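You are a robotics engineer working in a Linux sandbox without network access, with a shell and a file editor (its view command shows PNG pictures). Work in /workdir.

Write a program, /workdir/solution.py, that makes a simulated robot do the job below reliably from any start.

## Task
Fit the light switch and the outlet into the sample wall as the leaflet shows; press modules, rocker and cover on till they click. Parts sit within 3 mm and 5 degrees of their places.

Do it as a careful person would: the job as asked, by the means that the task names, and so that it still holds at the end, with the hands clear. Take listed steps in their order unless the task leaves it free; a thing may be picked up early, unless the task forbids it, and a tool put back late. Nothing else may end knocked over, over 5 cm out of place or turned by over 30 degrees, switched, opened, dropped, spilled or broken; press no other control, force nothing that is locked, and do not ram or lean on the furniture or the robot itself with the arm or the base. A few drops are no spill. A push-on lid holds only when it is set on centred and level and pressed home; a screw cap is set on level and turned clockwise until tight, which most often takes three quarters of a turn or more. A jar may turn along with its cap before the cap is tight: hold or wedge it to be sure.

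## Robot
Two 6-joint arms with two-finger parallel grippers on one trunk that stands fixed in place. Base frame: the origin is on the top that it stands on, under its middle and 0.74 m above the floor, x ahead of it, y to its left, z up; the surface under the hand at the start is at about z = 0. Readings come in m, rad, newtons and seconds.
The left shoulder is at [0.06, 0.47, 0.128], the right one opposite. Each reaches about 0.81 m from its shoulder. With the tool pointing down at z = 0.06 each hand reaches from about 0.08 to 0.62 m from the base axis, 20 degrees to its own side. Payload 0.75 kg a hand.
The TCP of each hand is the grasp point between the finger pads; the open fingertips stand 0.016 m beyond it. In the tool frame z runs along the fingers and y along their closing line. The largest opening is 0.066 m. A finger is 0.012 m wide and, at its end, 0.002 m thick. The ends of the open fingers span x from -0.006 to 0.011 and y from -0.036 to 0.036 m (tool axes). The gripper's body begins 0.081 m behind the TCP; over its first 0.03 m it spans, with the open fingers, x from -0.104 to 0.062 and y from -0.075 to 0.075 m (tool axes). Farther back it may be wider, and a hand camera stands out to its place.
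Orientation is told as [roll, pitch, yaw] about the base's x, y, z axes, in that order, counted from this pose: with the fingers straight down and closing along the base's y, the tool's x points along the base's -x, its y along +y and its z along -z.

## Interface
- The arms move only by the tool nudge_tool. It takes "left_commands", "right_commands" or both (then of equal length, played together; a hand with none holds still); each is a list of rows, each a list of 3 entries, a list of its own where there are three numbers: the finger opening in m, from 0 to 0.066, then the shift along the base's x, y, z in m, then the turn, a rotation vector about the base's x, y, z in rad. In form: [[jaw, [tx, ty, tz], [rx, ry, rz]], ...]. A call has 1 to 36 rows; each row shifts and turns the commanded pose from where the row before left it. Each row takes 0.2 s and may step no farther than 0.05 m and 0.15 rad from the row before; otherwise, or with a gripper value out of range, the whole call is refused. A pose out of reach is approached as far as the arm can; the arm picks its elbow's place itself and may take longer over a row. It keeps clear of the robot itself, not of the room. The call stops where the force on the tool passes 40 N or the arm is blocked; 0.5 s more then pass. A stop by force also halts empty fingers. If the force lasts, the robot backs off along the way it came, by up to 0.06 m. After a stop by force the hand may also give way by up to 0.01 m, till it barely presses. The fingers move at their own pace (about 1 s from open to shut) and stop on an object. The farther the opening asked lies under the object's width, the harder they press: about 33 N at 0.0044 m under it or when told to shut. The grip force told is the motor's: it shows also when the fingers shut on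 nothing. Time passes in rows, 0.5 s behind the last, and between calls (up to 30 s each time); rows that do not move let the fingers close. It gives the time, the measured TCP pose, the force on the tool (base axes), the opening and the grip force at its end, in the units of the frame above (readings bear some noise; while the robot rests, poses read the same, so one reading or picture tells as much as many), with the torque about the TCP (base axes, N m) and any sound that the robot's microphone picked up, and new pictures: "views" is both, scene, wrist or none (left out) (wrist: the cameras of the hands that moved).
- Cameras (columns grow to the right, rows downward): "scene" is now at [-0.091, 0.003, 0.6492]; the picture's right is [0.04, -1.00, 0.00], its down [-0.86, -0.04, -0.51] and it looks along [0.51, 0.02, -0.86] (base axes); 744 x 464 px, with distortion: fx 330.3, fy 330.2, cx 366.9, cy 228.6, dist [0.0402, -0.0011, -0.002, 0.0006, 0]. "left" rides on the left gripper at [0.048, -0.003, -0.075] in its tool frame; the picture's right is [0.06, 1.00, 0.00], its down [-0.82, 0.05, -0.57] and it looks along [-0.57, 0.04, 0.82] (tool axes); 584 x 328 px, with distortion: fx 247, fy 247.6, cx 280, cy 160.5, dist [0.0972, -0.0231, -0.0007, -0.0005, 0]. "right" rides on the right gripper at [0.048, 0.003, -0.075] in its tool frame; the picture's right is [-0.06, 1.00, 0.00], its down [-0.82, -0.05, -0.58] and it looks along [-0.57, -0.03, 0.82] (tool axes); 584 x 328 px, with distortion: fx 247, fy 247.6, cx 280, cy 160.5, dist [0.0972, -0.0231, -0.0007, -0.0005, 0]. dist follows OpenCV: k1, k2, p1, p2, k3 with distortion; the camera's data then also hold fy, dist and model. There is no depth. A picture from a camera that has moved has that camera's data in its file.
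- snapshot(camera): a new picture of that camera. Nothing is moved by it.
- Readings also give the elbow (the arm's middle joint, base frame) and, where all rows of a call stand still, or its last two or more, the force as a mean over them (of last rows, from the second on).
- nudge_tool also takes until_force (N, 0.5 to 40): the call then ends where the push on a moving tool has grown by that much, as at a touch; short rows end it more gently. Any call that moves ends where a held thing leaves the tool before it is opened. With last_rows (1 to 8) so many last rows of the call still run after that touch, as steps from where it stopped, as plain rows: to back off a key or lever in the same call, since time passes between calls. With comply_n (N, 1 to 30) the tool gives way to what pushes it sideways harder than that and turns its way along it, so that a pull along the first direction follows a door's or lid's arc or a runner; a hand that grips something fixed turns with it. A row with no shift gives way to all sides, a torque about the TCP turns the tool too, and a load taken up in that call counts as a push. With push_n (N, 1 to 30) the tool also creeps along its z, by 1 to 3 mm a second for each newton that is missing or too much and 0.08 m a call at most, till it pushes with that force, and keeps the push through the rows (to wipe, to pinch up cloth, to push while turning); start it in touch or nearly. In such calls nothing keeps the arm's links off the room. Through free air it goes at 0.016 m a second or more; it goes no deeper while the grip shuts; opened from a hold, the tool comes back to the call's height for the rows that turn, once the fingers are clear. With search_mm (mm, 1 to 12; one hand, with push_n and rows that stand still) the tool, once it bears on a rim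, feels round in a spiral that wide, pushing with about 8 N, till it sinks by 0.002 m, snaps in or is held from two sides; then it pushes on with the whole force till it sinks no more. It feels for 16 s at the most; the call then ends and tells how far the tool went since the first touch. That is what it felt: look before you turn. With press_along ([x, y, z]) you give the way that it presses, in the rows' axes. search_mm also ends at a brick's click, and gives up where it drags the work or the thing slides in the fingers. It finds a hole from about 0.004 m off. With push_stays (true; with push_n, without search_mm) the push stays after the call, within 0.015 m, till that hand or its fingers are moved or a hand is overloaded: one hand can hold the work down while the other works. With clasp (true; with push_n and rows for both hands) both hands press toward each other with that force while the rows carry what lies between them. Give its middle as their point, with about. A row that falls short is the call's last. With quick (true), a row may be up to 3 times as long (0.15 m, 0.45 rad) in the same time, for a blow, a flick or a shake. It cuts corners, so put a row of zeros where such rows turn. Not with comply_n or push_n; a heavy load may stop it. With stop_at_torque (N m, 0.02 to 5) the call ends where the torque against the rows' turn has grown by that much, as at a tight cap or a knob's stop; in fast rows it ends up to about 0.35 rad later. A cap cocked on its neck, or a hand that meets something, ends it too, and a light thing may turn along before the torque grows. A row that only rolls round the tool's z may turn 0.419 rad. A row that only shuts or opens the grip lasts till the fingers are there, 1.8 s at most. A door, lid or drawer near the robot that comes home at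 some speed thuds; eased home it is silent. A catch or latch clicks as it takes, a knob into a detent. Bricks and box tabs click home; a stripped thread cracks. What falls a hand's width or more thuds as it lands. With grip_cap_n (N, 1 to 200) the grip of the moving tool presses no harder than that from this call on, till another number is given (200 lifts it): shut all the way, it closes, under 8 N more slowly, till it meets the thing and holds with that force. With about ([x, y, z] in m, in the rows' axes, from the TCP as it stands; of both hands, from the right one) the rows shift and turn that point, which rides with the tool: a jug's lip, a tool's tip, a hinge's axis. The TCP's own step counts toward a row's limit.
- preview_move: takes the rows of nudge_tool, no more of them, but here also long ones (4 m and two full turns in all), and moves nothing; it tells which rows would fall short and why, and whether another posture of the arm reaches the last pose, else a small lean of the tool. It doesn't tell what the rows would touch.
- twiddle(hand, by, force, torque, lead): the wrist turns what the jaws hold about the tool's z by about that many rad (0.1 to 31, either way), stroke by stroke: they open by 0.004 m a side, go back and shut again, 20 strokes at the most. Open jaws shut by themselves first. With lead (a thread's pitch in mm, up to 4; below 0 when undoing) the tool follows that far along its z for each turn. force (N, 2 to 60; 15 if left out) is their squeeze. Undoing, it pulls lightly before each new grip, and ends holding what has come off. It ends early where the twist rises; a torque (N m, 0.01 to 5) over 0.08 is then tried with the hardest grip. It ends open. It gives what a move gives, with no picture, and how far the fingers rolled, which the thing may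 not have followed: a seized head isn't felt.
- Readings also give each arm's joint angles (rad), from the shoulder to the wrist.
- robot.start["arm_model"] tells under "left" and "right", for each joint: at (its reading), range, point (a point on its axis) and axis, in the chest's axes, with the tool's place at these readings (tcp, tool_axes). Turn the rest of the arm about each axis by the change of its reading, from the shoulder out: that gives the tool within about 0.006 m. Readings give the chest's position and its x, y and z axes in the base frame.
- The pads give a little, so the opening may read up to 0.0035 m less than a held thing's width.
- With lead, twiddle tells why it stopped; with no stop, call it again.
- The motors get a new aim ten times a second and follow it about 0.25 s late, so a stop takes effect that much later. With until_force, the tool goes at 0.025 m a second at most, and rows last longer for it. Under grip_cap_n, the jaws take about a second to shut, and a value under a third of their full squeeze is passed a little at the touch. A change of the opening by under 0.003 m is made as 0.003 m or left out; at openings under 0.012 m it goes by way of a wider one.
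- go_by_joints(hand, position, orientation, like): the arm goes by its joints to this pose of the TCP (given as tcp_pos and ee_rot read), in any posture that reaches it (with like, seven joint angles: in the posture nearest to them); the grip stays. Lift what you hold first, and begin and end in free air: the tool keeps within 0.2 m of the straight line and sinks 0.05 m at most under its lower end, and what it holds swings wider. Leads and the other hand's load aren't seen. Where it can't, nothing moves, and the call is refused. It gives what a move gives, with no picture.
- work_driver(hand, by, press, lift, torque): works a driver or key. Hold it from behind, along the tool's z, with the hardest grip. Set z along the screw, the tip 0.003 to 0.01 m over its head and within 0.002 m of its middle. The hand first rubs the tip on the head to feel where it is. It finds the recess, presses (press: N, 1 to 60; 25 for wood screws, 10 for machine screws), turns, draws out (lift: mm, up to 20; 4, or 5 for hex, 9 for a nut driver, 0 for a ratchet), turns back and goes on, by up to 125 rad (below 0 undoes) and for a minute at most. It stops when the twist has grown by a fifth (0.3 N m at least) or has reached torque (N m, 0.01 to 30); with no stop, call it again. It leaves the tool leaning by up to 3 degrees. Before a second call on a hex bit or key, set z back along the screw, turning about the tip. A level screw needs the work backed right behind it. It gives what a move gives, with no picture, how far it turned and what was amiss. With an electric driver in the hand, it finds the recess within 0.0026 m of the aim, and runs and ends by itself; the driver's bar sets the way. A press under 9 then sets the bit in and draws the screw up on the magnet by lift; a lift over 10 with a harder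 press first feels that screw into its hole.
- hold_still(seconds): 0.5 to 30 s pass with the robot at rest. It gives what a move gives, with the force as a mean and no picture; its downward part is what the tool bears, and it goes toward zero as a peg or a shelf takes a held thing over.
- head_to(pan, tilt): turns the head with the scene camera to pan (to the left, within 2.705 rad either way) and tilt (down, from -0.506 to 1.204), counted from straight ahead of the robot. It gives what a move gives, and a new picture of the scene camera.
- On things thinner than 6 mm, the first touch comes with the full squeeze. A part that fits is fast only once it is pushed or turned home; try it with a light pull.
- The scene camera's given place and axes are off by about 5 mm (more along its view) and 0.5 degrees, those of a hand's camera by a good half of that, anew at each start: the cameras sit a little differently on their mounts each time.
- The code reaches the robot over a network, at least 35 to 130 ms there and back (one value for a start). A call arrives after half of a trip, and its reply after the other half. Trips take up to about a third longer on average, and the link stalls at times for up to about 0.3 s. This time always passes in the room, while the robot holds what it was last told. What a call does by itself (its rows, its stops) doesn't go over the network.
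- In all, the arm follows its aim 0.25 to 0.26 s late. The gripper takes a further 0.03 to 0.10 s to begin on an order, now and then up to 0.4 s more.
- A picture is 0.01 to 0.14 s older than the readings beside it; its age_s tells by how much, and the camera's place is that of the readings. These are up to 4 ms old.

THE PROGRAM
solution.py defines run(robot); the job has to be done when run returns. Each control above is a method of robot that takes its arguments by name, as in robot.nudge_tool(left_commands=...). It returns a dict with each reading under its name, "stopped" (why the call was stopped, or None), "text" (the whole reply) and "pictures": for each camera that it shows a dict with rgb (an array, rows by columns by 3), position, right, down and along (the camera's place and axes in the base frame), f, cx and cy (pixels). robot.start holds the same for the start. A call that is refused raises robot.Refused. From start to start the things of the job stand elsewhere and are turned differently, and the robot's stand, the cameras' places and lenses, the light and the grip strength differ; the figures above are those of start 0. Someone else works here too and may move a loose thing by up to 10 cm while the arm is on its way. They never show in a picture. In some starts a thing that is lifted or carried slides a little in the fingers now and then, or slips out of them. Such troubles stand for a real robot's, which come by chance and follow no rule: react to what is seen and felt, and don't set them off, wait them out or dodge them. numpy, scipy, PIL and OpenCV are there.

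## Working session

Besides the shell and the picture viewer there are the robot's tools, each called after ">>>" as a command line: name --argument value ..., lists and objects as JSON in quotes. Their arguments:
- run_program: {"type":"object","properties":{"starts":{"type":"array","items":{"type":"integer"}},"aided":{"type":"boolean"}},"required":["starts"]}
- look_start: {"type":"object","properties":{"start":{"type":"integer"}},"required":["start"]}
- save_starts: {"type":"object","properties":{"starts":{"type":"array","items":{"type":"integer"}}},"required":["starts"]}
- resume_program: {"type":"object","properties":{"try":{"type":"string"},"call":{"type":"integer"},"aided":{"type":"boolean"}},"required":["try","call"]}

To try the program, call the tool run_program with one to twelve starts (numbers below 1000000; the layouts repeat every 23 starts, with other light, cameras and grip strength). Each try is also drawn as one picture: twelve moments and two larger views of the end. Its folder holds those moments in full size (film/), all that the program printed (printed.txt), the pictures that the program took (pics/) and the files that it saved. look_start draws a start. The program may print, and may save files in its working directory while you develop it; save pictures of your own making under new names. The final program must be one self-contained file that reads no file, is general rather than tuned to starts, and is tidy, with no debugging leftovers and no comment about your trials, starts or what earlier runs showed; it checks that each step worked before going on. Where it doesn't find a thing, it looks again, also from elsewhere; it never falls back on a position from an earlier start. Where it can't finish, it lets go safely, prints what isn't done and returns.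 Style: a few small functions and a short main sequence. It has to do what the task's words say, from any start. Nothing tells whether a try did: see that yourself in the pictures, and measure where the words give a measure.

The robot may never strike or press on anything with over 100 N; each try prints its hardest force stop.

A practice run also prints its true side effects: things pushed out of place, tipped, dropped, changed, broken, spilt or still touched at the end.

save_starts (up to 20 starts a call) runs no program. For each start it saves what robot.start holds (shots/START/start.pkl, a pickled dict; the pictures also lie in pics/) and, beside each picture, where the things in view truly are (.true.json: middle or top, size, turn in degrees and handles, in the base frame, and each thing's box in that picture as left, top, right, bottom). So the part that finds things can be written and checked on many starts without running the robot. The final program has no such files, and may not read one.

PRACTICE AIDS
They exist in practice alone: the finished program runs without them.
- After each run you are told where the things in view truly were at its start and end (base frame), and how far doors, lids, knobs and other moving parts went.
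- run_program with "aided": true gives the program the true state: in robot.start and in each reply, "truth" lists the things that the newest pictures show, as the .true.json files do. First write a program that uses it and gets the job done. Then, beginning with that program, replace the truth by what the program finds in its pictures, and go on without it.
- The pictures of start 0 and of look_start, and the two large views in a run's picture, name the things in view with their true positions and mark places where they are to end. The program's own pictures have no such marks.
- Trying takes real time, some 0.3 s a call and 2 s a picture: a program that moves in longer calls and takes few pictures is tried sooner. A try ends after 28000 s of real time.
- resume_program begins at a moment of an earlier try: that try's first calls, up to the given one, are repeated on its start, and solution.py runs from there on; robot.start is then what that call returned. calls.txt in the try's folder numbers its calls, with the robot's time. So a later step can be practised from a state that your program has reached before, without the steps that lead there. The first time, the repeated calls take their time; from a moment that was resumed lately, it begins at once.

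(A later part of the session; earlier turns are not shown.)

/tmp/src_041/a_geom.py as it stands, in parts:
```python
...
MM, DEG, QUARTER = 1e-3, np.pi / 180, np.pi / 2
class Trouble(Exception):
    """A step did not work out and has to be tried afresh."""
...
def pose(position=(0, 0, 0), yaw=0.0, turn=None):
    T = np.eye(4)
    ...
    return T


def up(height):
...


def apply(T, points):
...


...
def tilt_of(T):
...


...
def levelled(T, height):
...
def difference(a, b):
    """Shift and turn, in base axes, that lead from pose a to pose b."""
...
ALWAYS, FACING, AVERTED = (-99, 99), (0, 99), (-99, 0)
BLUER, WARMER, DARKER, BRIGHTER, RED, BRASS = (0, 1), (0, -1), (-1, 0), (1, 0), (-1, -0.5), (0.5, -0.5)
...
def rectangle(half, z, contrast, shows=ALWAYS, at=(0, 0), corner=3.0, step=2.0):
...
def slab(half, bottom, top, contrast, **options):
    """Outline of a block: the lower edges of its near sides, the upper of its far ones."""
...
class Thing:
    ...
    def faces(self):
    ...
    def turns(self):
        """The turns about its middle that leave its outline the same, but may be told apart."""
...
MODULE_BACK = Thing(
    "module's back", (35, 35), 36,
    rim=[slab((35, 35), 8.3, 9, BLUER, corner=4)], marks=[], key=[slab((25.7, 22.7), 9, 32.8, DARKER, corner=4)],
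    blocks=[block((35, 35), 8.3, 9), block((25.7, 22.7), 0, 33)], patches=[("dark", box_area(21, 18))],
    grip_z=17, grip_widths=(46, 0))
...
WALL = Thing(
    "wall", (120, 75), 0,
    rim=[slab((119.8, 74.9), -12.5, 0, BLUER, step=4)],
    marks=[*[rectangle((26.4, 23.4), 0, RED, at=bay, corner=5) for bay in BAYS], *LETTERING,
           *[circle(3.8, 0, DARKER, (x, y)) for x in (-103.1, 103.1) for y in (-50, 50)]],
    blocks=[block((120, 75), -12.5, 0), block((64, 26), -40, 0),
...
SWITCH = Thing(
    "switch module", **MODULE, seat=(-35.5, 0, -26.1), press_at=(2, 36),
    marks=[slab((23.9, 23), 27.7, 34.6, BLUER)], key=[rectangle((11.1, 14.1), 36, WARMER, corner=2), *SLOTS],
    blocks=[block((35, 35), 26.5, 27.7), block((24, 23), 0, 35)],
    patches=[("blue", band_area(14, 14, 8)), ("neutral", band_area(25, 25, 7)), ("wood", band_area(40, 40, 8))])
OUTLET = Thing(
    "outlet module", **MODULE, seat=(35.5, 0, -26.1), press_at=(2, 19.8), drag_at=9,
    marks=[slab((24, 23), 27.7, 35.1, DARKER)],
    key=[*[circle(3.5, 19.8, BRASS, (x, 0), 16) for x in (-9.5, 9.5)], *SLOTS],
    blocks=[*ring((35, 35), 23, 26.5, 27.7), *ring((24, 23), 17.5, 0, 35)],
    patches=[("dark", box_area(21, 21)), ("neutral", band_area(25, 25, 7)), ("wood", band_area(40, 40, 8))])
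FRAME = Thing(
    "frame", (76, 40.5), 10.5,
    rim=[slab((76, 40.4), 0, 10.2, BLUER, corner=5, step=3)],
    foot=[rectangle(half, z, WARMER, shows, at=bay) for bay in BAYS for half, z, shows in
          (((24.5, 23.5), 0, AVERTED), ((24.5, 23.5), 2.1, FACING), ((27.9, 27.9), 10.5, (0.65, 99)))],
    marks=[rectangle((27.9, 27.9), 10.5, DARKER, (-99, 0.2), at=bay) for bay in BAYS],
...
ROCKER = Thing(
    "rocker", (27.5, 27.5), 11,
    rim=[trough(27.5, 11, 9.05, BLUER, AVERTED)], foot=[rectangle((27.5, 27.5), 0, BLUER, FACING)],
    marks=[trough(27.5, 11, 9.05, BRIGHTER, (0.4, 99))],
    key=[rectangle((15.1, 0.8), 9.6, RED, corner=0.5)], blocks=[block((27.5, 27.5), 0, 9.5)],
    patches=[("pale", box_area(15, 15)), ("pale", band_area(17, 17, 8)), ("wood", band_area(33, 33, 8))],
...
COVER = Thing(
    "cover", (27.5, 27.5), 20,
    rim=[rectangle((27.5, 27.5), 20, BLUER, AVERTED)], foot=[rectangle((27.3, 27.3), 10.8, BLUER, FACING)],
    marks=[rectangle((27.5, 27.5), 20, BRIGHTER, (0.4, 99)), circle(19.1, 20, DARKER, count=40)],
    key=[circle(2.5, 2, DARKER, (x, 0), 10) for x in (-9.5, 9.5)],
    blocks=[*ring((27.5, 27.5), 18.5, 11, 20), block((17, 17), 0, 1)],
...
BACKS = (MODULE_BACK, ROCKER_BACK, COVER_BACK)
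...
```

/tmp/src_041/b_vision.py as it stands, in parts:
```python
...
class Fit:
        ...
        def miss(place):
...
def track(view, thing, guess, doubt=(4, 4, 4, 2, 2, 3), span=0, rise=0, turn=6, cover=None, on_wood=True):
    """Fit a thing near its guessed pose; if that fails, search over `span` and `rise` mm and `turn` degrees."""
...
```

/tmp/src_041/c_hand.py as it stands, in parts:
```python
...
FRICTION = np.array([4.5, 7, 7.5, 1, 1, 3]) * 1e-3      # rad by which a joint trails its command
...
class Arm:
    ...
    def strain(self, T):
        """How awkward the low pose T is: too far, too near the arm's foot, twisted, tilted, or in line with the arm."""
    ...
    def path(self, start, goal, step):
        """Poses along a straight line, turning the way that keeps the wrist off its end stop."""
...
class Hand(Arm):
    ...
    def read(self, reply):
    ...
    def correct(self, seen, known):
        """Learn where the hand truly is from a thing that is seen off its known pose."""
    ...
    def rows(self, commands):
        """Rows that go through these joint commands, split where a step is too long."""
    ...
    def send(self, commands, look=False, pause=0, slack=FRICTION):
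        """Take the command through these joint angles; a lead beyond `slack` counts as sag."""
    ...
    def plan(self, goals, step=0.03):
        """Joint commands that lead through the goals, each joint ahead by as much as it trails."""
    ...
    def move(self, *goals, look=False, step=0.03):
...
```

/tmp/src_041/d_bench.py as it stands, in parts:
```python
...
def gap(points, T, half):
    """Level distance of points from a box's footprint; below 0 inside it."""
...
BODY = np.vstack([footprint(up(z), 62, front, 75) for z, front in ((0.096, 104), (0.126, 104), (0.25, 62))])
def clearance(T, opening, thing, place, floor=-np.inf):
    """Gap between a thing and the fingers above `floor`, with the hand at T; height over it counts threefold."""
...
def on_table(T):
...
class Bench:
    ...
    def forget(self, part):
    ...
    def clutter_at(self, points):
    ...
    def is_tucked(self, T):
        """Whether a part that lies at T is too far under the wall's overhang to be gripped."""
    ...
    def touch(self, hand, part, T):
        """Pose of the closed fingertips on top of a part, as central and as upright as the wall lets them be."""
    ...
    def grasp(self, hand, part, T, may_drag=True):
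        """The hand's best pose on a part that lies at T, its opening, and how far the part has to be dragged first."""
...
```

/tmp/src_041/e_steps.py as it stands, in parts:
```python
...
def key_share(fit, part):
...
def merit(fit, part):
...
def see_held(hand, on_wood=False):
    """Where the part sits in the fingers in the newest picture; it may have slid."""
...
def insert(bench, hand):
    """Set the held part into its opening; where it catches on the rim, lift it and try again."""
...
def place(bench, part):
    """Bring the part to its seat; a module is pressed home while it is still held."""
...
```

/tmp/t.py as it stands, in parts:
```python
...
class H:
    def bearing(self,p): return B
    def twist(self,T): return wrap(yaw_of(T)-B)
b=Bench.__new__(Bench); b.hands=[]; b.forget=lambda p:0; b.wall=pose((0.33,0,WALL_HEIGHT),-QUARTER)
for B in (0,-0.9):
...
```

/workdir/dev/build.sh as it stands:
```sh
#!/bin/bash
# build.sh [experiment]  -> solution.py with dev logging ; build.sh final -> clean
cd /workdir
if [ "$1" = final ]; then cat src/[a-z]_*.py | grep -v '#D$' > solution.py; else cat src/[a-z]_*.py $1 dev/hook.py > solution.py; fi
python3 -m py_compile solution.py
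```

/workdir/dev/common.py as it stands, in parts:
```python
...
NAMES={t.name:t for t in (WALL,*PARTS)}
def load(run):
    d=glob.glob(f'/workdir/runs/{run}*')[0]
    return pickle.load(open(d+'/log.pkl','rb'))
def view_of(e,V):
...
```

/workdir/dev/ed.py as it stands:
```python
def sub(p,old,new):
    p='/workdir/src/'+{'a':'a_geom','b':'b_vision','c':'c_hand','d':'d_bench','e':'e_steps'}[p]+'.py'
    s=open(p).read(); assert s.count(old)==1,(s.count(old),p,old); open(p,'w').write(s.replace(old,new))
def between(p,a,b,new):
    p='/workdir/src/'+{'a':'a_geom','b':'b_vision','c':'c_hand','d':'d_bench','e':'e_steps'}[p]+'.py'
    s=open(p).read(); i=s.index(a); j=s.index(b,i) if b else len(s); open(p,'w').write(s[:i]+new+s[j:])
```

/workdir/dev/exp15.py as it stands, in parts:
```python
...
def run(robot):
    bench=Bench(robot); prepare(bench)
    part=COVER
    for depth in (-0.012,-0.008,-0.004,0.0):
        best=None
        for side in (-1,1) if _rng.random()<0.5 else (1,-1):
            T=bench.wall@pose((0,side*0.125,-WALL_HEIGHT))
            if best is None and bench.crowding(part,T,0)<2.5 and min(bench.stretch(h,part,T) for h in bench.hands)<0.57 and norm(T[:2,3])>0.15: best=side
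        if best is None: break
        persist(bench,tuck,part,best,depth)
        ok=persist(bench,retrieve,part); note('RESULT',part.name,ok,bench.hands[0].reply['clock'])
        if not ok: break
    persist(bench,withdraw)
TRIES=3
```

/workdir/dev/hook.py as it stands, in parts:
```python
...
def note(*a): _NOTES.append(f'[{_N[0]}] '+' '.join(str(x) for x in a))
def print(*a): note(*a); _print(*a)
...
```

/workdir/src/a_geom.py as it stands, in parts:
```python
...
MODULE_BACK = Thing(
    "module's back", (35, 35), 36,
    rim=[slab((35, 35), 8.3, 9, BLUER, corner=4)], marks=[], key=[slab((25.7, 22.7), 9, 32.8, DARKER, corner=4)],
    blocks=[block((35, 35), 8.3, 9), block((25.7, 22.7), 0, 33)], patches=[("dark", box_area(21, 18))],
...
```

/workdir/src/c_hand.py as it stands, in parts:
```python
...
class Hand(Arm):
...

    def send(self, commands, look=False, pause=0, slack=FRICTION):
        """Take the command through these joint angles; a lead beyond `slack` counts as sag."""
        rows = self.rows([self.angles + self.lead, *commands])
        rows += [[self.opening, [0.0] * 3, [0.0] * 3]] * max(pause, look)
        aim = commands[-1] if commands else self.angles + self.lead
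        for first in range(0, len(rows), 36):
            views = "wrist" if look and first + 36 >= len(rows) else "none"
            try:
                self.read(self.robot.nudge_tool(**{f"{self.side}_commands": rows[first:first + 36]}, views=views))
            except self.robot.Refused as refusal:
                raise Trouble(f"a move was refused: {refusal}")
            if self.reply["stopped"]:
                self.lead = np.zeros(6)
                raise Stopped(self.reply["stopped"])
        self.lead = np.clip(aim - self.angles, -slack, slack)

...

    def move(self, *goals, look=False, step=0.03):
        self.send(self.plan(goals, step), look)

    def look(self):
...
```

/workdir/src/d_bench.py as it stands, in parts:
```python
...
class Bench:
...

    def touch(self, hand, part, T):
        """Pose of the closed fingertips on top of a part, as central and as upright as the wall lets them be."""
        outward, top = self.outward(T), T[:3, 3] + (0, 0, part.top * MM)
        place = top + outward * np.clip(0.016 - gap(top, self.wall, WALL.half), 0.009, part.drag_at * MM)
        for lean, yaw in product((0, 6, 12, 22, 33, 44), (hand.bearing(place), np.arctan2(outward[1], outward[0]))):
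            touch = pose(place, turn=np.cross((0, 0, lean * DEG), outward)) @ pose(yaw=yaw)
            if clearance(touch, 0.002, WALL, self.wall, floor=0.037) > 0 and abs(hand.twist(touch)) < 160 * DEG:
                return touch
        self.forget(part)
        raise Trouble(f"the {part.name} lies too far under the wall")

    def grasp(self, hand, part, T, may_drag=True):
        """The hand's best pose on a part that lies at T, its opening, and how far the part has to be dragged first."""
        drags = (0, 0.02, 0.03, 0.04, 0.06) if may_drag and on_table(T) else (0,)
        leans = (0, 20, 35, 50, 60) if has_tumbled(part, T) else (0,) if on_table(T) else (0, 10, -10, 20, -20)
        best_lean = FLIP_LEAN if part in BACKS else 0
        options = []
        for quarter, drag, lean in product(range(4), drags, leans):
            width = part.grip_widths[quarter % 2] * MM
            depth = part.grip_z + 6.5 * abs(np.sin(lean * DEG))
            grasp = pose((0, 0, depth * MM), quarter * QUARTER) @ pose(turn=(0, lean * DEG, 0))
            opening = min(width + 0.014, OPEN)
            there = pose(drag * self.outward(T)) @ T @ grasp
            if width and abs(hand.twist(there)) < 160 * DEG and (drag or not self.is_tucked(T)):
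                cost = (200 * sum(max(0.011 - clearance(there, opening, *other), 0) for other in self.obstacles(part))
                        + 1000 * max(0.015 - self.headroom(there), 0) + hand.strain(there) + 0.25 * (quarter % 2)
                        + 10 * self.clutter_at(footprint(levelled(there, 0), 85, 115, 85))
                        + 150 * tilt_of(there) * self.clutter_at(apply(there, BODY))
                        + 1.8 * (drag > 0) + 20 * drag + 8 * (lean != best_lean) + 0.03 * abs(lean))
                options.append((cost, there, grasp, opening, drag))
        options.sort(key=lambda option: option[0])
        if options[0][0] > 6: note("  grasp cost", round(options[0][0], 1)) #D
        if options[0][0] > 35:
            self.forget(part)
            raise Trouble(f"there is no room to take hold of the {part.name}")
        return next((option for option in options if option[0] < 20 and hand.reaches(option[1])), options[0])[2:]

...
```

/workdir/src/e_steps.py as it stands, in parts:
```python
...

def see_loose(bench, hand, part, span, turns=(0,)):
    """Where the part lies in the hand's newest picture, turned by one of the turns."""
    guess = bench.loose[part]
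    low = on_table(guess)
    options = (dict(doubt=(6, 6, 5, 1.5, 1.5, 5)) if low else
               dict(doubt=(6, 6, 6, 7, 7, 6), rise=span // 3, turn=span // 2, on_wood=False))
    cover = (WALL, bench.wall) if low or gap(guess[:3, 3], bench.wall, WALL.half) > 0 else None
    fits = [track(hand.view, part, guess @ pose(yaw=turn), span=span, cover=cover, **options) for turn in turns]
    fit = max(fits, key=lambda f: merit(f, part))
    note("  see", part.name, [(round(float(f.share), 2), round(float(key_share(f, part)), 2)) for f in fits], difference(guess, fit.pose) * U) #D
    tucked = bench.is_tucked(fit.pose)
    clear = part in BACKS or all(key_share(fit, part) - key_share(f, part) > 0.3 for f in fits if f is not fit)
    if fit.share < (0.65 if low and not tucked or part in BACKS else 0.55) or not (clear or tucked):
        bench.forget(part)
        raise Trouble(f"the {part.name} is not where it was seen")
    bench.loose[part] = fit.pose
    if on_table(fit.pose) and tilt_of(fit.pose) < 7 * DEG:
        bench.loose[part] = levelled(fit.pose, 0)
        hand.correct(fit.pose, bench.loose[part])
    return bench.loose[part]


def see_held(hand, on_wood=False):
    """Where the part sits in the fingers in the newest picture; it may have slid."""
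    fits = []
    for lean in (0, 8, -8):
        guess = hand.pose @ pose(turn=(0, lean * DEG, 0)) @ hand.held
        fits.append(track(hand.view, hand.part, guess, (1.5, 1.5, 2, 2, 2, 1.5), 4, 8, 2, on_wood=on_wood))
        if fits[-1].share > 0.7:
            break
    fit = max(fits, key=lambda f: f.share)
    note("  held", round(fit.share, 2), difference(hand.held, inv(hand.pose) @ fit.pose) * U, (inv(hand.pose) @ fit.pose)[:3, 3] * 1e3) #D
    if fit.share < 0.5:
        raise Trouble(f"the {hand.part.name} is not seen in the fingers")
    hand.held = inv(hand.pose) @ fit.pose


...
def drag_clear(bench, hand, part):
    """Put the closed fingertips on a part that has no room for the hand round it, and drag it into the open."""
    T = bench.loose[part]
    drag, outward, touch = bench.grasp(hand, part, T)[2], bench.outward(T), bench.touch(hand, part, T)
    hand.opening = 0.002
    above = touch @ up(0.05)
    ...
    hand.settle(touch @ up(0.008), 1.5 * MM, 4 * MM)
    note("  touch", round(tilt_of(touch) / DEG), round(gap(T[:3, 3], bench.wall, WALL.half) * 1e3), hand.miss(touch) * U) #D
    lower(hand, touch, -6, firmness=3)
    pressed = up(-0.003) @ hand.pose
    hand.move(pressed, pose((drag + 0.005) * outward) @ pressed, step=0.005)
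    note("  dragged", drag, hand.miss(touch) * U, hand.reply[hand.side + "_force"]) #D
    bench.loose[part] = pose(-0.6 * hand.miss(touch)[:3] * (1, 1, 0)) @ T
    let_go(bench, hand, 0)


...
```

View /workdir/dev/a.png

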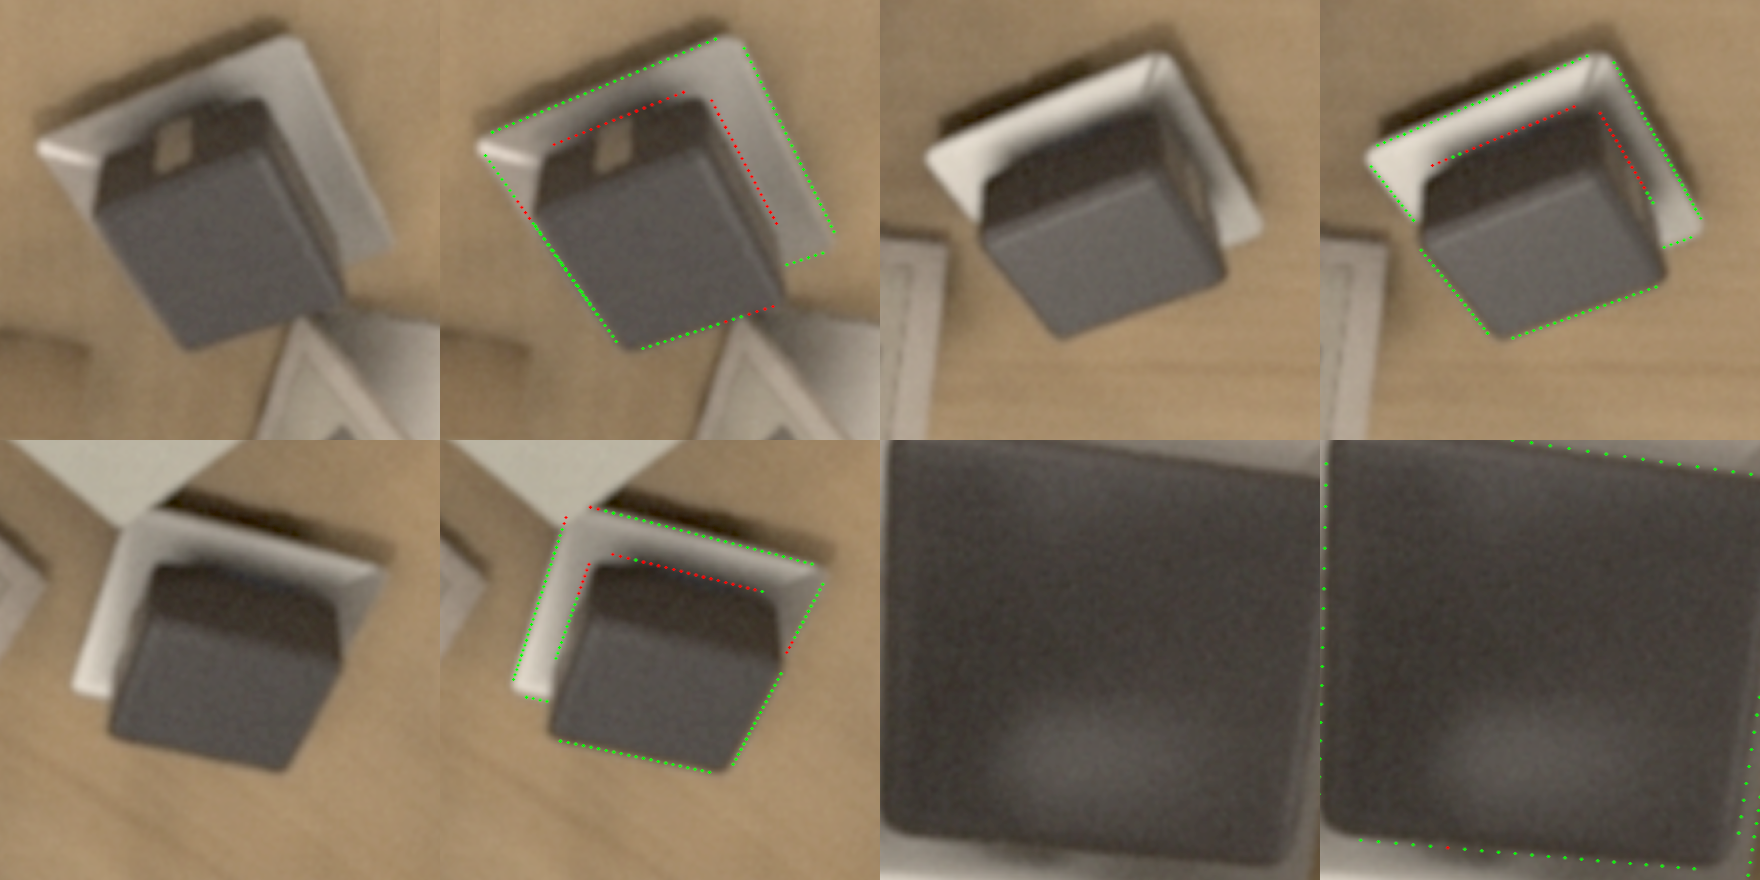

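```bash
cd /workdir && cat > /tmp/t3.py <<'E'
import sys; sys.path.insert(0,'/workdir/dev')
from common import *
cases=[]
for d in sorted(glob.glob('/workdir/runs/03[23]_*')+glob.glob('/workdir/runs/042_*')):
    try: L,V=pickle.load(open(d+'/log.pkl','rb'))
    except Exception: continue
    best={}
    for e in L:
        if e['thing']=="module's back" and tilt_of(e['pose'])<6*DEG and abs(e['pose'][2,3])<0.008:
            s=e['found'].sum()/max(e['seen'].sum(),60)
            if s>0.66 and s>best.get(e['n'],(0,))[0]: best[e['n']]=(s,e)
    for n,(s,e) in list(best.items())[:14]: cases.append((view_of(e,V),e['pose'],d[-11:],n))
print(len(cases),sorted({c[2] for c in cases}))
for half in ((25.7,22.7),(25,22.2)):
  for z in (9,10.5,12,13.5,15):
    B=replace(MODULE_BACK,key=[np.vstack([rectangle(half,z,DARKER,FACING,corner=4),rectangle((25.7,22.7),32.8,DARKER,AVERTED,corner=4)])])
    r=[]
    for v,T,d,n in cases:
        f=track(v,B,levelled(T,T[2,3]),(6,6,5,1.5,1.5,5)); r.append((f.share,key_share(f,B)))
    r=np.array(r); print(half,z,r.mean(0),np.percentile(r,15,axis=0),(r.min(1)>0.72).mean())
E
python3 /tmp/t3.py
```

```text
99 ['/042_start9', '032_start13', '032_start16', '032_start21', '033_start11', '033_start12', '042_start12', '042_start21']
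(25.7, 22.7) 9 [0.84 0.72] [0.75 0.54] 0.5353535353535354
(25.7, 22.7) 10.5 [0.87 0.8 ] [0.79 0.64] 0.7676767676767676
(25.7, 22.7) 12 [0.88 0.81] [0.79 0.65] 0.7676767676767676
(25.7, 22.7) 13.5 [0.87 0.79] [0.78 0.63] 0.7474747474747475
(25.7, 22.7) 15 [0.83 0.71] [0.75 0.55] 0.5656565656565656
(25, 22.2) 9 [0.87 0.78] [0.78 0.63] 0.7676767676767676
(25, 22.2) 10.5 [0.89 0.83] [0.79 0.69] 0.8181818181818182
(25, 22.2) 12 [0.88 0.81] [0.8  0.66] 0.7474747474747475
(25, 22.2) 13.5 [0.84 0.71] [0.75 0.58] 0.5353535353535354
(25, 22.2) 15 [0.82 0.69] [0.73 0.54] 0.45454545454545453
```

```bash
cd /workdir/dev && python3 - <<'E'
from ed import *
sub('a','key=[slab((25.7, 22.7), 9, 32.8, DARKER, corner=4)],','key=[slab((25.6, 22.6), 11.3, 32.8, DARKER, corner=4)],')
between('e','def see_loose(','def see_held(','''def fit_loose(bench, view, face, guess, span):
    """Fit a loose part near a guess; one that lies flat on the table is taken to stay so."""
    if on_table(guess):
        return track(view, face, guess, (6, 6, 5, 1.5, 1.5, 5), span, cover=(WALL, bench.wall))
    cover = (WALL, bench.wall) if gap(guess[:3, 3], bench.wall, WALL.half) > 0 else None
    return track(view, face, guess, (6, 6, 6, 7, 7, 6), span, span // 3, span // 2, cover, on_wood=False)


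def spot_back(bench, view, back, place):
    """Note a part that lies upside down on the table at about this place."""
    fit = max((fit_loose(bench, view, back, levelled(place, 0) @ pose(yaw=turn), 26) for turn in back.turns),
              key=lambda f: merit(f, back))
    note("  back", back.name, round(fit.share, 2), round(key_share(fit, back), 2)) #D
    if min(fit.share, key_share(fit, back)) > 0.75 and len(bench.misses[back]) < 4:
        bench.loose[back] = fit.pose


def see_loose(bench, hand, part, span, turns=(0,)):
    """Where the part lies in the hand's newest picture, turned by one of the turns."""
    guess = bench.loose[part]
    fits = [fit_loose(bench, hand.view, part, guess @ pose(yaw=turn), span) for turn in turns]
    fit = max(fits, key=lambda f: merit(f, part))
    note("  see", part.name, [(round(float(f.share), 2), round(float(key_share(f, part)), 2)) for f in fits], difference(guess, fit.pose) * U) #D
    tucked = bench.is_tucked(fit.pose)
    clear = part in BACKS or all(key_share(fit, part) - key_share(f, part) > 0.3 for f in fits if f is not fit)
    if fit.share < (0.65 if on_table(guess) and not tucked or part in BACKS else 0.55) or not (clear or tucked):
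        bench.forget(part)
        if part.faces[-1] in BACKS:
            spot_back(bench, hand.view, part.faces[-1], guess)
        raise Trouble(f"the {part.name} is not where it was seen")
    bench.loose[part] = fit.pose
    if on_table(fit.pose) and tilt_of(fit.pose) < 7 * DEG:
        bench.loose[part] = levelled(fit.pose, 0)
        hand.correct(fit.pose, bench.loose[part])
    return bench.loose[part]


''')
sub('c','''    def send(self, commands, look=False, pause=0, slack=FRICTION):''','''    def send(self, commands, look=False, pause=0, slack=FRICTION, **options):''')
sub('c','''            views = "wrist" if look and first + 36 >= len(rows) else "none"
            try:
                self.read(self.robot.nudge_tool(**{f"{self.side}_commands": rows[first:first + 36]}, views=views))
''','''            options["views"] = "wrist" if look and first + 36 >= len(rows) else "none"
            try:
                self.read(self.robot.nudge_tool(**{f"{self.side}_commands": rows[first:first + 36]}, **options))
''')
sub('c','''    def move(self, *goals, look=False, step=0.03):
        self.send(self.plan(goals, step), look)
''','''    def move(self, *goals, step=0.03, **options):
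        self.send(self.plan(goals, step), **options)
''')
sub('e','''    pressed = up(-0.003) @ hand.pose
    hand.move(pressed, pose((drag + 0.005) * outward) @ pressed, step=0.005)
''','''    hand.move(hand.pose, hand.pose, pose((drag + 0.005) * outward) @ hand.pose, step=0.002, push_n=4, press_along=[0, 0, -1])
''')
E
cd .. && cat > /tmp/t4.py <<'E'
import sys; sys.path.insert(0,'/workdir/dev')
from common import *
import collections
R=collections.defaultdict(list)
for d in sorted(glob.glob('/workdir/runs/036_*'))[:8]+glob.glob('/workdir/runs/042_start9'):
    L,V=pickle.load(open(d+'/log.pkl','rb')); done=set()
    for e in L:
        if e['span']==26 and e['thing'] in NAMES and e['thing'] not in('wall','frame') and e['n'] not in done and on_table(e['guess']):
            done.add(e['n']); back=NAMES[e['thing']].back; v=view_of(e,V)
            f=max((track(v,back,levelled(e['guess'],0)@pose(yaw=t),(6,6,5,1.5,1.5,5),26,cover=(WALL,e['cover'][1])) for t in back.turns),key=lambda f:merit(f,back))
            R[e['thing']].append((round(float(min(f.share,key_share(f,back))),2),d[-7:],e['n']))
for k,r in R.items(): print(k,len(r),sorted(r)[::-1][:8])
E
python3 /tmp/t4.py
```

```text
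switch module 11 [(0.72, 'start41', 6), (0.63, 'start39', 6), (0.62, '_start9', 121), (0.57, 'start47', 6), (0.49, 'start38', 6), (0.46, 'start37', 6), (0.46, '_start9', 6), (0.45, '_start9', 84)]
outlet module 13 [(0.67, 'start38', 15), (0.61, 'start42', 13), (0.61, 'start39', 12), (0.6, 'start37', 12), (0.59, 'start47', 12), (0.59, '_start9', 136), (0.54, 'start38', 19), (0.5, 'start48', 12)]
rocker 35 [(0.84, '_start9', 233), (0.83, '_start9', 196), (0.76, '_start9', 186), (0.7, '_start9', 223), (0.2, 'start39', 181), (0.18, 'start39', 195), (0.07, 'start39', 152), (0.07, 'start39', 125)]
cover 8 [(0.28, 'start47', 47), (0.27, 'start48', 38), (0.25, 'start42', 45), (0.16, 'start46', 41), (0.16, 'start37', 58), (0.01, 'start38', 45), (0.0, 'start41', 38), (0.0, 'start38', 49)]
```

```bash
cd /workdir && sed -i 's/key_share(fit, back)) > 0.75 and/key_share(fit, back)) > 0.72 and/' src/e_steps.py && python3 - <<'E'
s=open('/workdir/dev/exp15.py').read()
s=s.replace("    part=COVER\n    for depth in (-0.012,-0.008,-0.004,0.0):\n","    for part,depth in ((ROCKER,-0.012),(COVER,-0.004),(SWITCH,-0.002),(OUTLET,-0.004),(FRAME,0.0)):\n")
s=s.replace("        if best is None: break\n","        if best is None: continue\n").replace("        if not ok: break\n","")
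open('/workdir/dev/exp16.py','w').write(s)
E
dev/build.sh dev/exp16.py
```

```text
(no output)
```

>>> run_program --starts '[9,7,38,14]'

```text
start 9: the program ran to its end; ended at 403 s after 235 calls; force stops 0; side effects: none; picture: runs/043_start9/film.png
truly, at the start (base frame, m): double frame middle [0.079, 0.207, 0.005], turned 60.0 degrees; switch module middle [0.221, 0.261, 0.018], turned 60.0 degrees; outlet module middle [0.066, -0.263, 0.018], turned -5.0 degrees; switch rocker middle [0.305, -0.031, 0.005], turned 125.0 degrees; outlet cover middle [0.3, -0.256, 0.01], turned -106.0 degrees; switch and outlet leaflet middle [0.47, -0.07, 0.133], turned -87.0 degrees
truly, at the end (base frame, m): double frame middle [0.079, 0.207, 0.005], turned 60.0 degrees; switch module middle [0.221, 0.261, 0.018], turned 60.0 degrees; outlet module middle [0.066, -0.263, 0.018], turned -5.0 degrees; switch rocker middle [0.362, 0.006, 0.005], turned 91.0 degrees; outlet cover middle [0.294, -0.014, 0.01], turned 43.0 degrees; new cartridge middle [0.15, -0.64, 0.032], turned -90.0 degrees; switch and outlet leaflet middle [0.531, -0.065, 0.133], turned -95.0 degrees
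Trouble: the cover is not where it was seen

start 7: the program ran to its end; ended at 32 s after 7 calls; force stops 0; side effects: none; picture: runs/043_start7/film.png
truly, at the start (base frame, m): double frame middle [0.356, 0.316, 0.005], turned 36.0 degrees; switch module middle [0.095, -0.075, 0.018], turned 10.0 degrees; outlet module middle [0.262, -0.223, 0.018], turned 84.0 degrees; switch rocker middle [0.351, 0.019, 0.005], turned 24.0 degrees; outlet cover middle [0.206, -0.355, 0.01], turned -56.0 degrees; switch and outlet leaflet middle [0.529, -0.058, 0.133], turned -92.0 degrees
truly, at the end (base frame, m): double frame middle [0.356, 0.316, 0.005], turned 36.0 degrees; switch module middle [0.095, -0.075, 0.018], turned 10.0 degrees; outlet module middle [0.262, -0.223, 0.018], turned 84.0 degrees; switch rocker middle [0.351, 0.019, 0.005], turned 24.0 degrees; outlet cover middle [0.206, -0.355, 0.01], turned -56.0 degrees; new cartridge middle [0.2, -0.59, 0.032], turned -90.0 degrees; switch and outlet leaflet middle [0.529, -0.058, 0.133], turned -92.0 degrees

start 38: the program ran to its end; ended at 1110 s after 635 calls; force stops 0; side effects: none; picture: runs/043_start38/film.png
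truly, at the start (base frame, m): double frame middle [0.273, 0.478, 0.005], turned -21.0 degrees; switch module middle [0.419, 0.459, 0.018], turned 163.0 degrees; outlet module middle [0.259, -0.182, 0.018], turned 87.0 degrees; switch rocker middle [0.345, -0.082, 0.005], turned -118.0 degrees; outlet cover middle [0.137, -0.15, 0.01], turned -74.0 degrees; switch and outlet leaflet middle [0.557, 0.126, 0.133], turned -94.0 degrees
truly, at the end (base frame, m): double frame middle [0.114, -0.046, 0.011], turned -87.0 degrees; switch module middle [0.114, 0.073, 0.018], turned -90.0 degrees; outlet module middle [0.189, 0.044, 0.018], turned -90.0 degrees; switch rocker middle [0.18, -0.031, 0.005], turned 90.0 degrees; outlet cover middle [0.281, -0.031, 0.01], turned -90.0 degrees; new cartridge middle [0.25, -0.44, 0.032], turned -90.0 degrees; mixer tap leaflet middle [0.559, -0.65, 0.133], turned -90.0 degrees
Trouble: the rocker is not where it was seen
Trouble: stopped in row 6 (left hand): the held thing left the tool; the commanded pose is now the measured one

start 14: the program ran to its end; ended at 150 s after 88 calls; force stops 0; side effects: none; picture: runs/043_start14/film.png
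truly, at the start (base frame, m): double frame middle [0.153, 0.237, 0.005], turned -88.0 degrees; switch module middle [0.347, 0.149, 0.018], turned -114.0 degrees; outlet module middle [0.203, -0.244, 0.018], turned 34.0 degrees; switch rocker middle [0.116, -0.031, 0.005], turned 80.0 degrees; outlet cover middle [0.372, -0.371, 0.01], turned 61.0 degrees; switch and outlet leaflet middle [0.567, 0.004, 0.133], turned -90.0 degrees
truly, at the end (base frame, m): double frame middle [0.153, 0.237, 0.005], turned -88.0 degrees; switch module middle [0.347, 0.149, 0.018], turned -114.0 degrees; outlet module middle [0.203, -0.244, 0.018], turned 34.0 degrees; switch rocker middle [0.156, -0.007, 0.005], turned 89.0 degrees; outlet cover middle [0.372, -0.371, 0.01], turned 61.0 degrees; new cartridge middle [0.25, -0.64, 0.032], turned -90.0 degrees
```

```bash
cd /workdir && for s in 9 38 14; do echo == $s; grep -A1 "dragged\|TUCKED\|Trouble" runs/043_start$s/notes.txt | grep -v "^--\|spot\|hunt\|wall \|fetch" | cut -c1-130 ; done; cat runs/043_start9/calls.txt | grep -n push_n | head -3 | cut -c1-300
```

```text
== 9
[6]   dragged 0.04 [-39.75 -10.04   0.19  -1.7   -0.12  -0.69] [-9.3, -8.3, 6.4]
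[7]   see rocker [(0.98, 1.0), (0.72, 0.0)] [10.23  3.51  0.31  0.38 -0.8  -0.32]
[10] TUCKED rocker 1 -12 18
[12]   dragged 0.02 [-19.16  -7.35   0.09  -0.66  -0.41  -0.57] [-9.5, -7.5, 7.2]
[13]   see rocker [(1.0, 1.0), (0.69, 0.0)] [ 8.22  1.95 -0.07  0.17  0.17 -0.  ]
[18] Trouble: the cover is not where it was seen
[23] TUCKED cover 1 -4 16
[28]   dragged 0.03 [-29.43  -7.53   9.74  -0.54  -0.19  -0.55] [-8.5, -8.2, 6.8]
[29]   see cover [(0.78, 1.0), (0.65, 0.05)] [14.49 -4.51 -0.17 -0.03 -0.57  3.02]
== 38
[11] Trouble: the rocker is not where it was seen
[20] TUCKED rocker 1 -12 21
[30]   dragged 0.02 [-21.26  10.76   0.29   0.9    0.75   0.51] [-9.4, 5.5, 7.8]
[31]   see rocker [(1.0, 1.0), (0.77, 0.23)] [ 6.29 -1.71 -1.21 -0.24  0.25 -0.45]
[42] TUCKED cover -1 -4 24
[44]   dragged 0.04 [33.45 -0.1  10.95 -0.84  0.15 -0.99] [7.9, -4.4, 6.5]
[45]   see cover [(0.99, 0.9), (0.87, 0.0)] [-24.5    0.58   0.66  -0.49   0.17   3.07]
[52] TUCKED switch module -1 -2 21
[54]   dragged 0.03 [25.44  2.06 -0.63 -0.18 -0.08 -0.79] [5.8, -5.3, 6.3]
[55]   see switch module [(0.93, 0.94), (0.58, 0.14)] [-13.49  -1.23  -0.38  -0.84   0.8   -2.37]
[66] TUCKED outlet module 1 -4 22
[68]   dragged 0.02 [-21.16   6.96  16.28   0.44   0.11   0.46] [-8.9, 5.1, 7.3]
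[69]   see outlet module [(0.97, 1.0), (0.56, 0.34)] [12.67 -0.65 -0.03 -0.05  0.08  0.12]
[72] Trouble: stopped in row 6 (left hand): the held thing left the tool; the commanded pose is now the measured one
[72] DROPPED outlet module [410.81 139.9   85.77]
[85] TUCKED frame 1 0 16
[95]   dragged 0.02 [-22.42  10.74  -0.38   1.11   0.78   0.74] [-8.0, 4.6, 7.1]
[96]   see frame [(0.91, 0.91)] [ 6.61 -2.7   0.14 -0.03  0.59 -0.52]
== 14
[9] TUCKED rocker -1 -12 31
[11]   dragged 0.03 [27.08  1.92  0.73  1.31  0.39  0.64] [4.7, 5.3, 6.7]
[12]   see rocker [(1.0, 1.0), (0.71, 0.0)] [-13.53   0.39  -0.93   0.04  -0.38   0.33]
```

```bash
cd /workdir && ls runs/043_start9/film runs/043_start9/pics | head -60 | tr '\n' ' '; grep -c "" runs/043_start9/calls.txt; sed -n '8,30p' runs/043_start9/calls.txt | cut -c1-80 | tr '\n' ';'; for r in runs/0{26,27,28,29,30,31,34,35,36}_start{9,32,55,7,30,53}; do [ -d $r ] && echo $r $(grep -c dragged $r/notes.txt); done; ls runs/043_start9
```

```text
runs/043_start9/film: 00_0s.png 01_29s.png 02_48s.png 03_76s.png 04_103s.png 05_131s.png 06_156s.png 07_199s.png 08_247s.png 09_290s.png 10_325s.png 11_403s.png  runs/043_start9/pics: 000_left.json 000_left.png 000_right.json 000_right.png 000_scene.json 000_scene.png 004_scene.json 004_scene.png 005_left.json 005_left.png 008_right.json 008_right.png 011_right.json 011_right.png 038_right.json 038_right.png 043_right.json 043_right.png 047_right.json 047_right.png 052_right.json 052_right.png 095_scene.json 095_scene.png 097_right.json 097_right.png 116_right.json 116_right.png 120_right.json 120_right.png 124_right.json 124_right.png 131_right.json 131_right.png 153_right.json 153_right.png 158_right.json 158_right.png 165_scene.json 165_scene.png 167_right.json 167_right.png 172_right.json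 172_right.png 177_right.json 235
8 35.0 s nudge_tool;9 35.5 s preview_move;10 35.7 s preview_move;11 42.8 s nudge_tool;12 43.6 s nudge_tool;13 44.5 s nudge_tool;14 45.5 s nudge_tool;15 46.4 s nudge_tool;16 47.2 s nudge_tool;17 48.0 s nudge_tool;18 48.9 s nudge_tool;19 49.7 s nudge_tool;20 50.6 s nudge_tool;21 51.5 s nudge_tool;22 52.3 s nudge_tool;23 53.2 s nudge_tool;24 54.0 s nudge_tool;25 59.9 s nudge_tool;26 61.1 s nudge_tool;27 62.1 s nudge_tool;28 64.0 s nudge_tool;29 64.2 s preview_move;30 67.1 s nudge_tool;runs/034_start32 1
runs/034_start30 1
runs/035_start53 1
runs/036_start53 1
calls.txt
film
film.png
log.pkl
notes.txt
pics
printed.txt
solution.py
```

View /workdir/runs/043_start9/film.png

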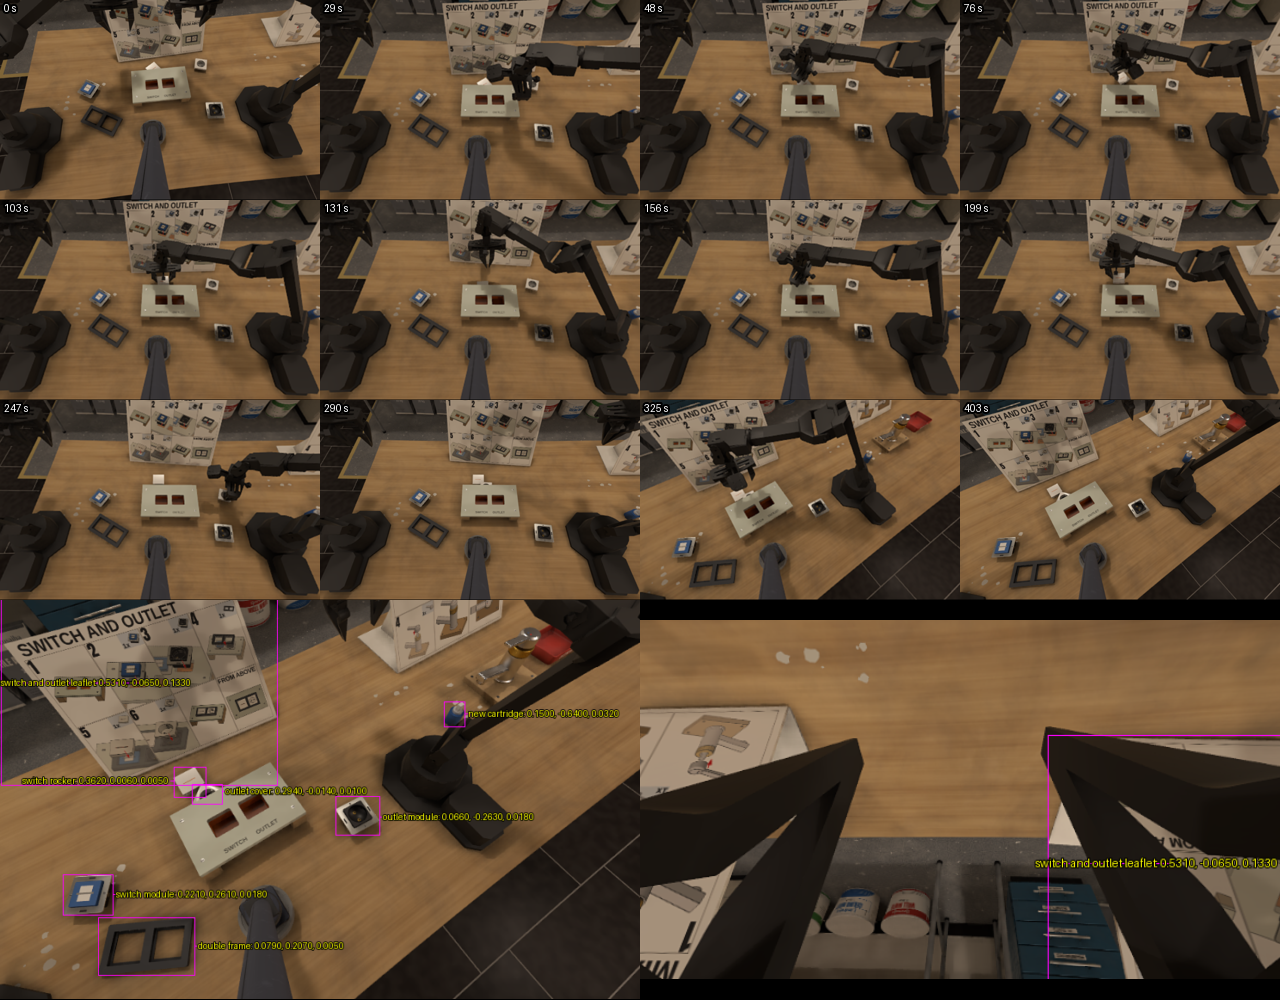

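```bash
cd /workdir/dev && python3 - <<'E'
from ed import *
between('d','    def touch(self, hand, part, T):','    def grasp(self, hand, part, T, may_drag=True):','''    def touch(self, hand, part, T):
        """Pose of the closed fingertips on top of a part, as central and as upright as the wall lets them be."""
        outward, top = self.outward(T), T[:3, 3] + (0, 0, part.top * MM)
        place = top + outward * np.clip(0.016 - gap(top, self.wall, WALL.half), 0.009, part.drag_at * MM)
        options = [pose(place, np.arctan2(outward[1], outward[0])) @ pose(turn=(0, lean * DEG, 0)) @ pose(yaw=turn * DEG)
                   for lean in (0, 6, 12, 22, 33, 44) for turn in range(0, 360, 45)]
        options = [touch for touch in options if abs(hand.twist(touch)) < 160 * DEG
                   and clearance(touch, 0.002, WALL, self.wall, floor=0.037) > 0]
        if not options:
            self.forget(part)
            raise Trouble(f"the {part.name} lies too far under the wall")
        return min(options, key=lambda touch: hand.strain(touch) + 15 * tilt_of(touch)
                   + 10 * self.clutter_at(apply(pose(0.04 * outward) @ touch, BODY)))

''')
sub('e','''    hand.move(hand.pose, hand.pose, pose((drag + 0.005) * outward) @ hand.pose, step=0.002, push_n=4, press_along=[0, 0, -1])
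''','''    dragged = pose((drag + 0.005) * outward) @ hand.pose
    hand.move(hand.pose, hand.pose, dragged, step=0.002, push_n=4, press_along=[0, 0, -1])
''')
sub('e','pose(-0.6 * hand.miss(touch)[:3] * (1, 1, 0)) @ T','pose(-0.85 * hand.miss(touch)[:3] * (1, 1, 0)) @ T')
sub('e','''    note("  touch", round(tilt_of(touch) / DEG),''','''    note("  touch", round(tilt_of(touch) / DEG), round(hand.twist(touch) / DEG),''')
E
cd .. && sed -i 's/    def twist(self,T)/    def strain(self,T): return 0.2*abs(self.twist(T))\n    def twist(self,T)/; s/b.hands=\[\];/b.hands=[]; b.clutter_at=lambda p:0;/' /tmp/t.py && dev/build.sh && python3 /tmp/t.py | tail -5
```

```text
switch module 14:0/9 10:0/9 6:0/10 2:0/14 -2:0/18 -6:0/18 -10:0/18 -14:22/18 -18:- -22:- -26:- -30:-
outlet module 14:0/9 10:0/9 6:0/9 2:0/9 -2:6/9 -6:33/9 -10:- -14:- -18:- -22:- -26:- -30:-
frame 14:0/9 10:0/9 6:0/10 2:0/14 -2:0/18 -6:6/18 -10:12/18 -14:22/18 -18:22/18 -22:33/18 -26:44/18 -30:-
rocker 14:0/9 10:0/9 6:0/10 2:0/14 -2:0/18 -6:6/18 -10:12/18 -14:22/18 -18:22/18 -22:33/18 -26:44/18 -30:-
cover 14:0/9 10:0/9 6:0/10 2:0/10 -2:6/10 -6:22/10 -10:33/10 -14:44/10 -18:- -22:- -26:- -30:-
```

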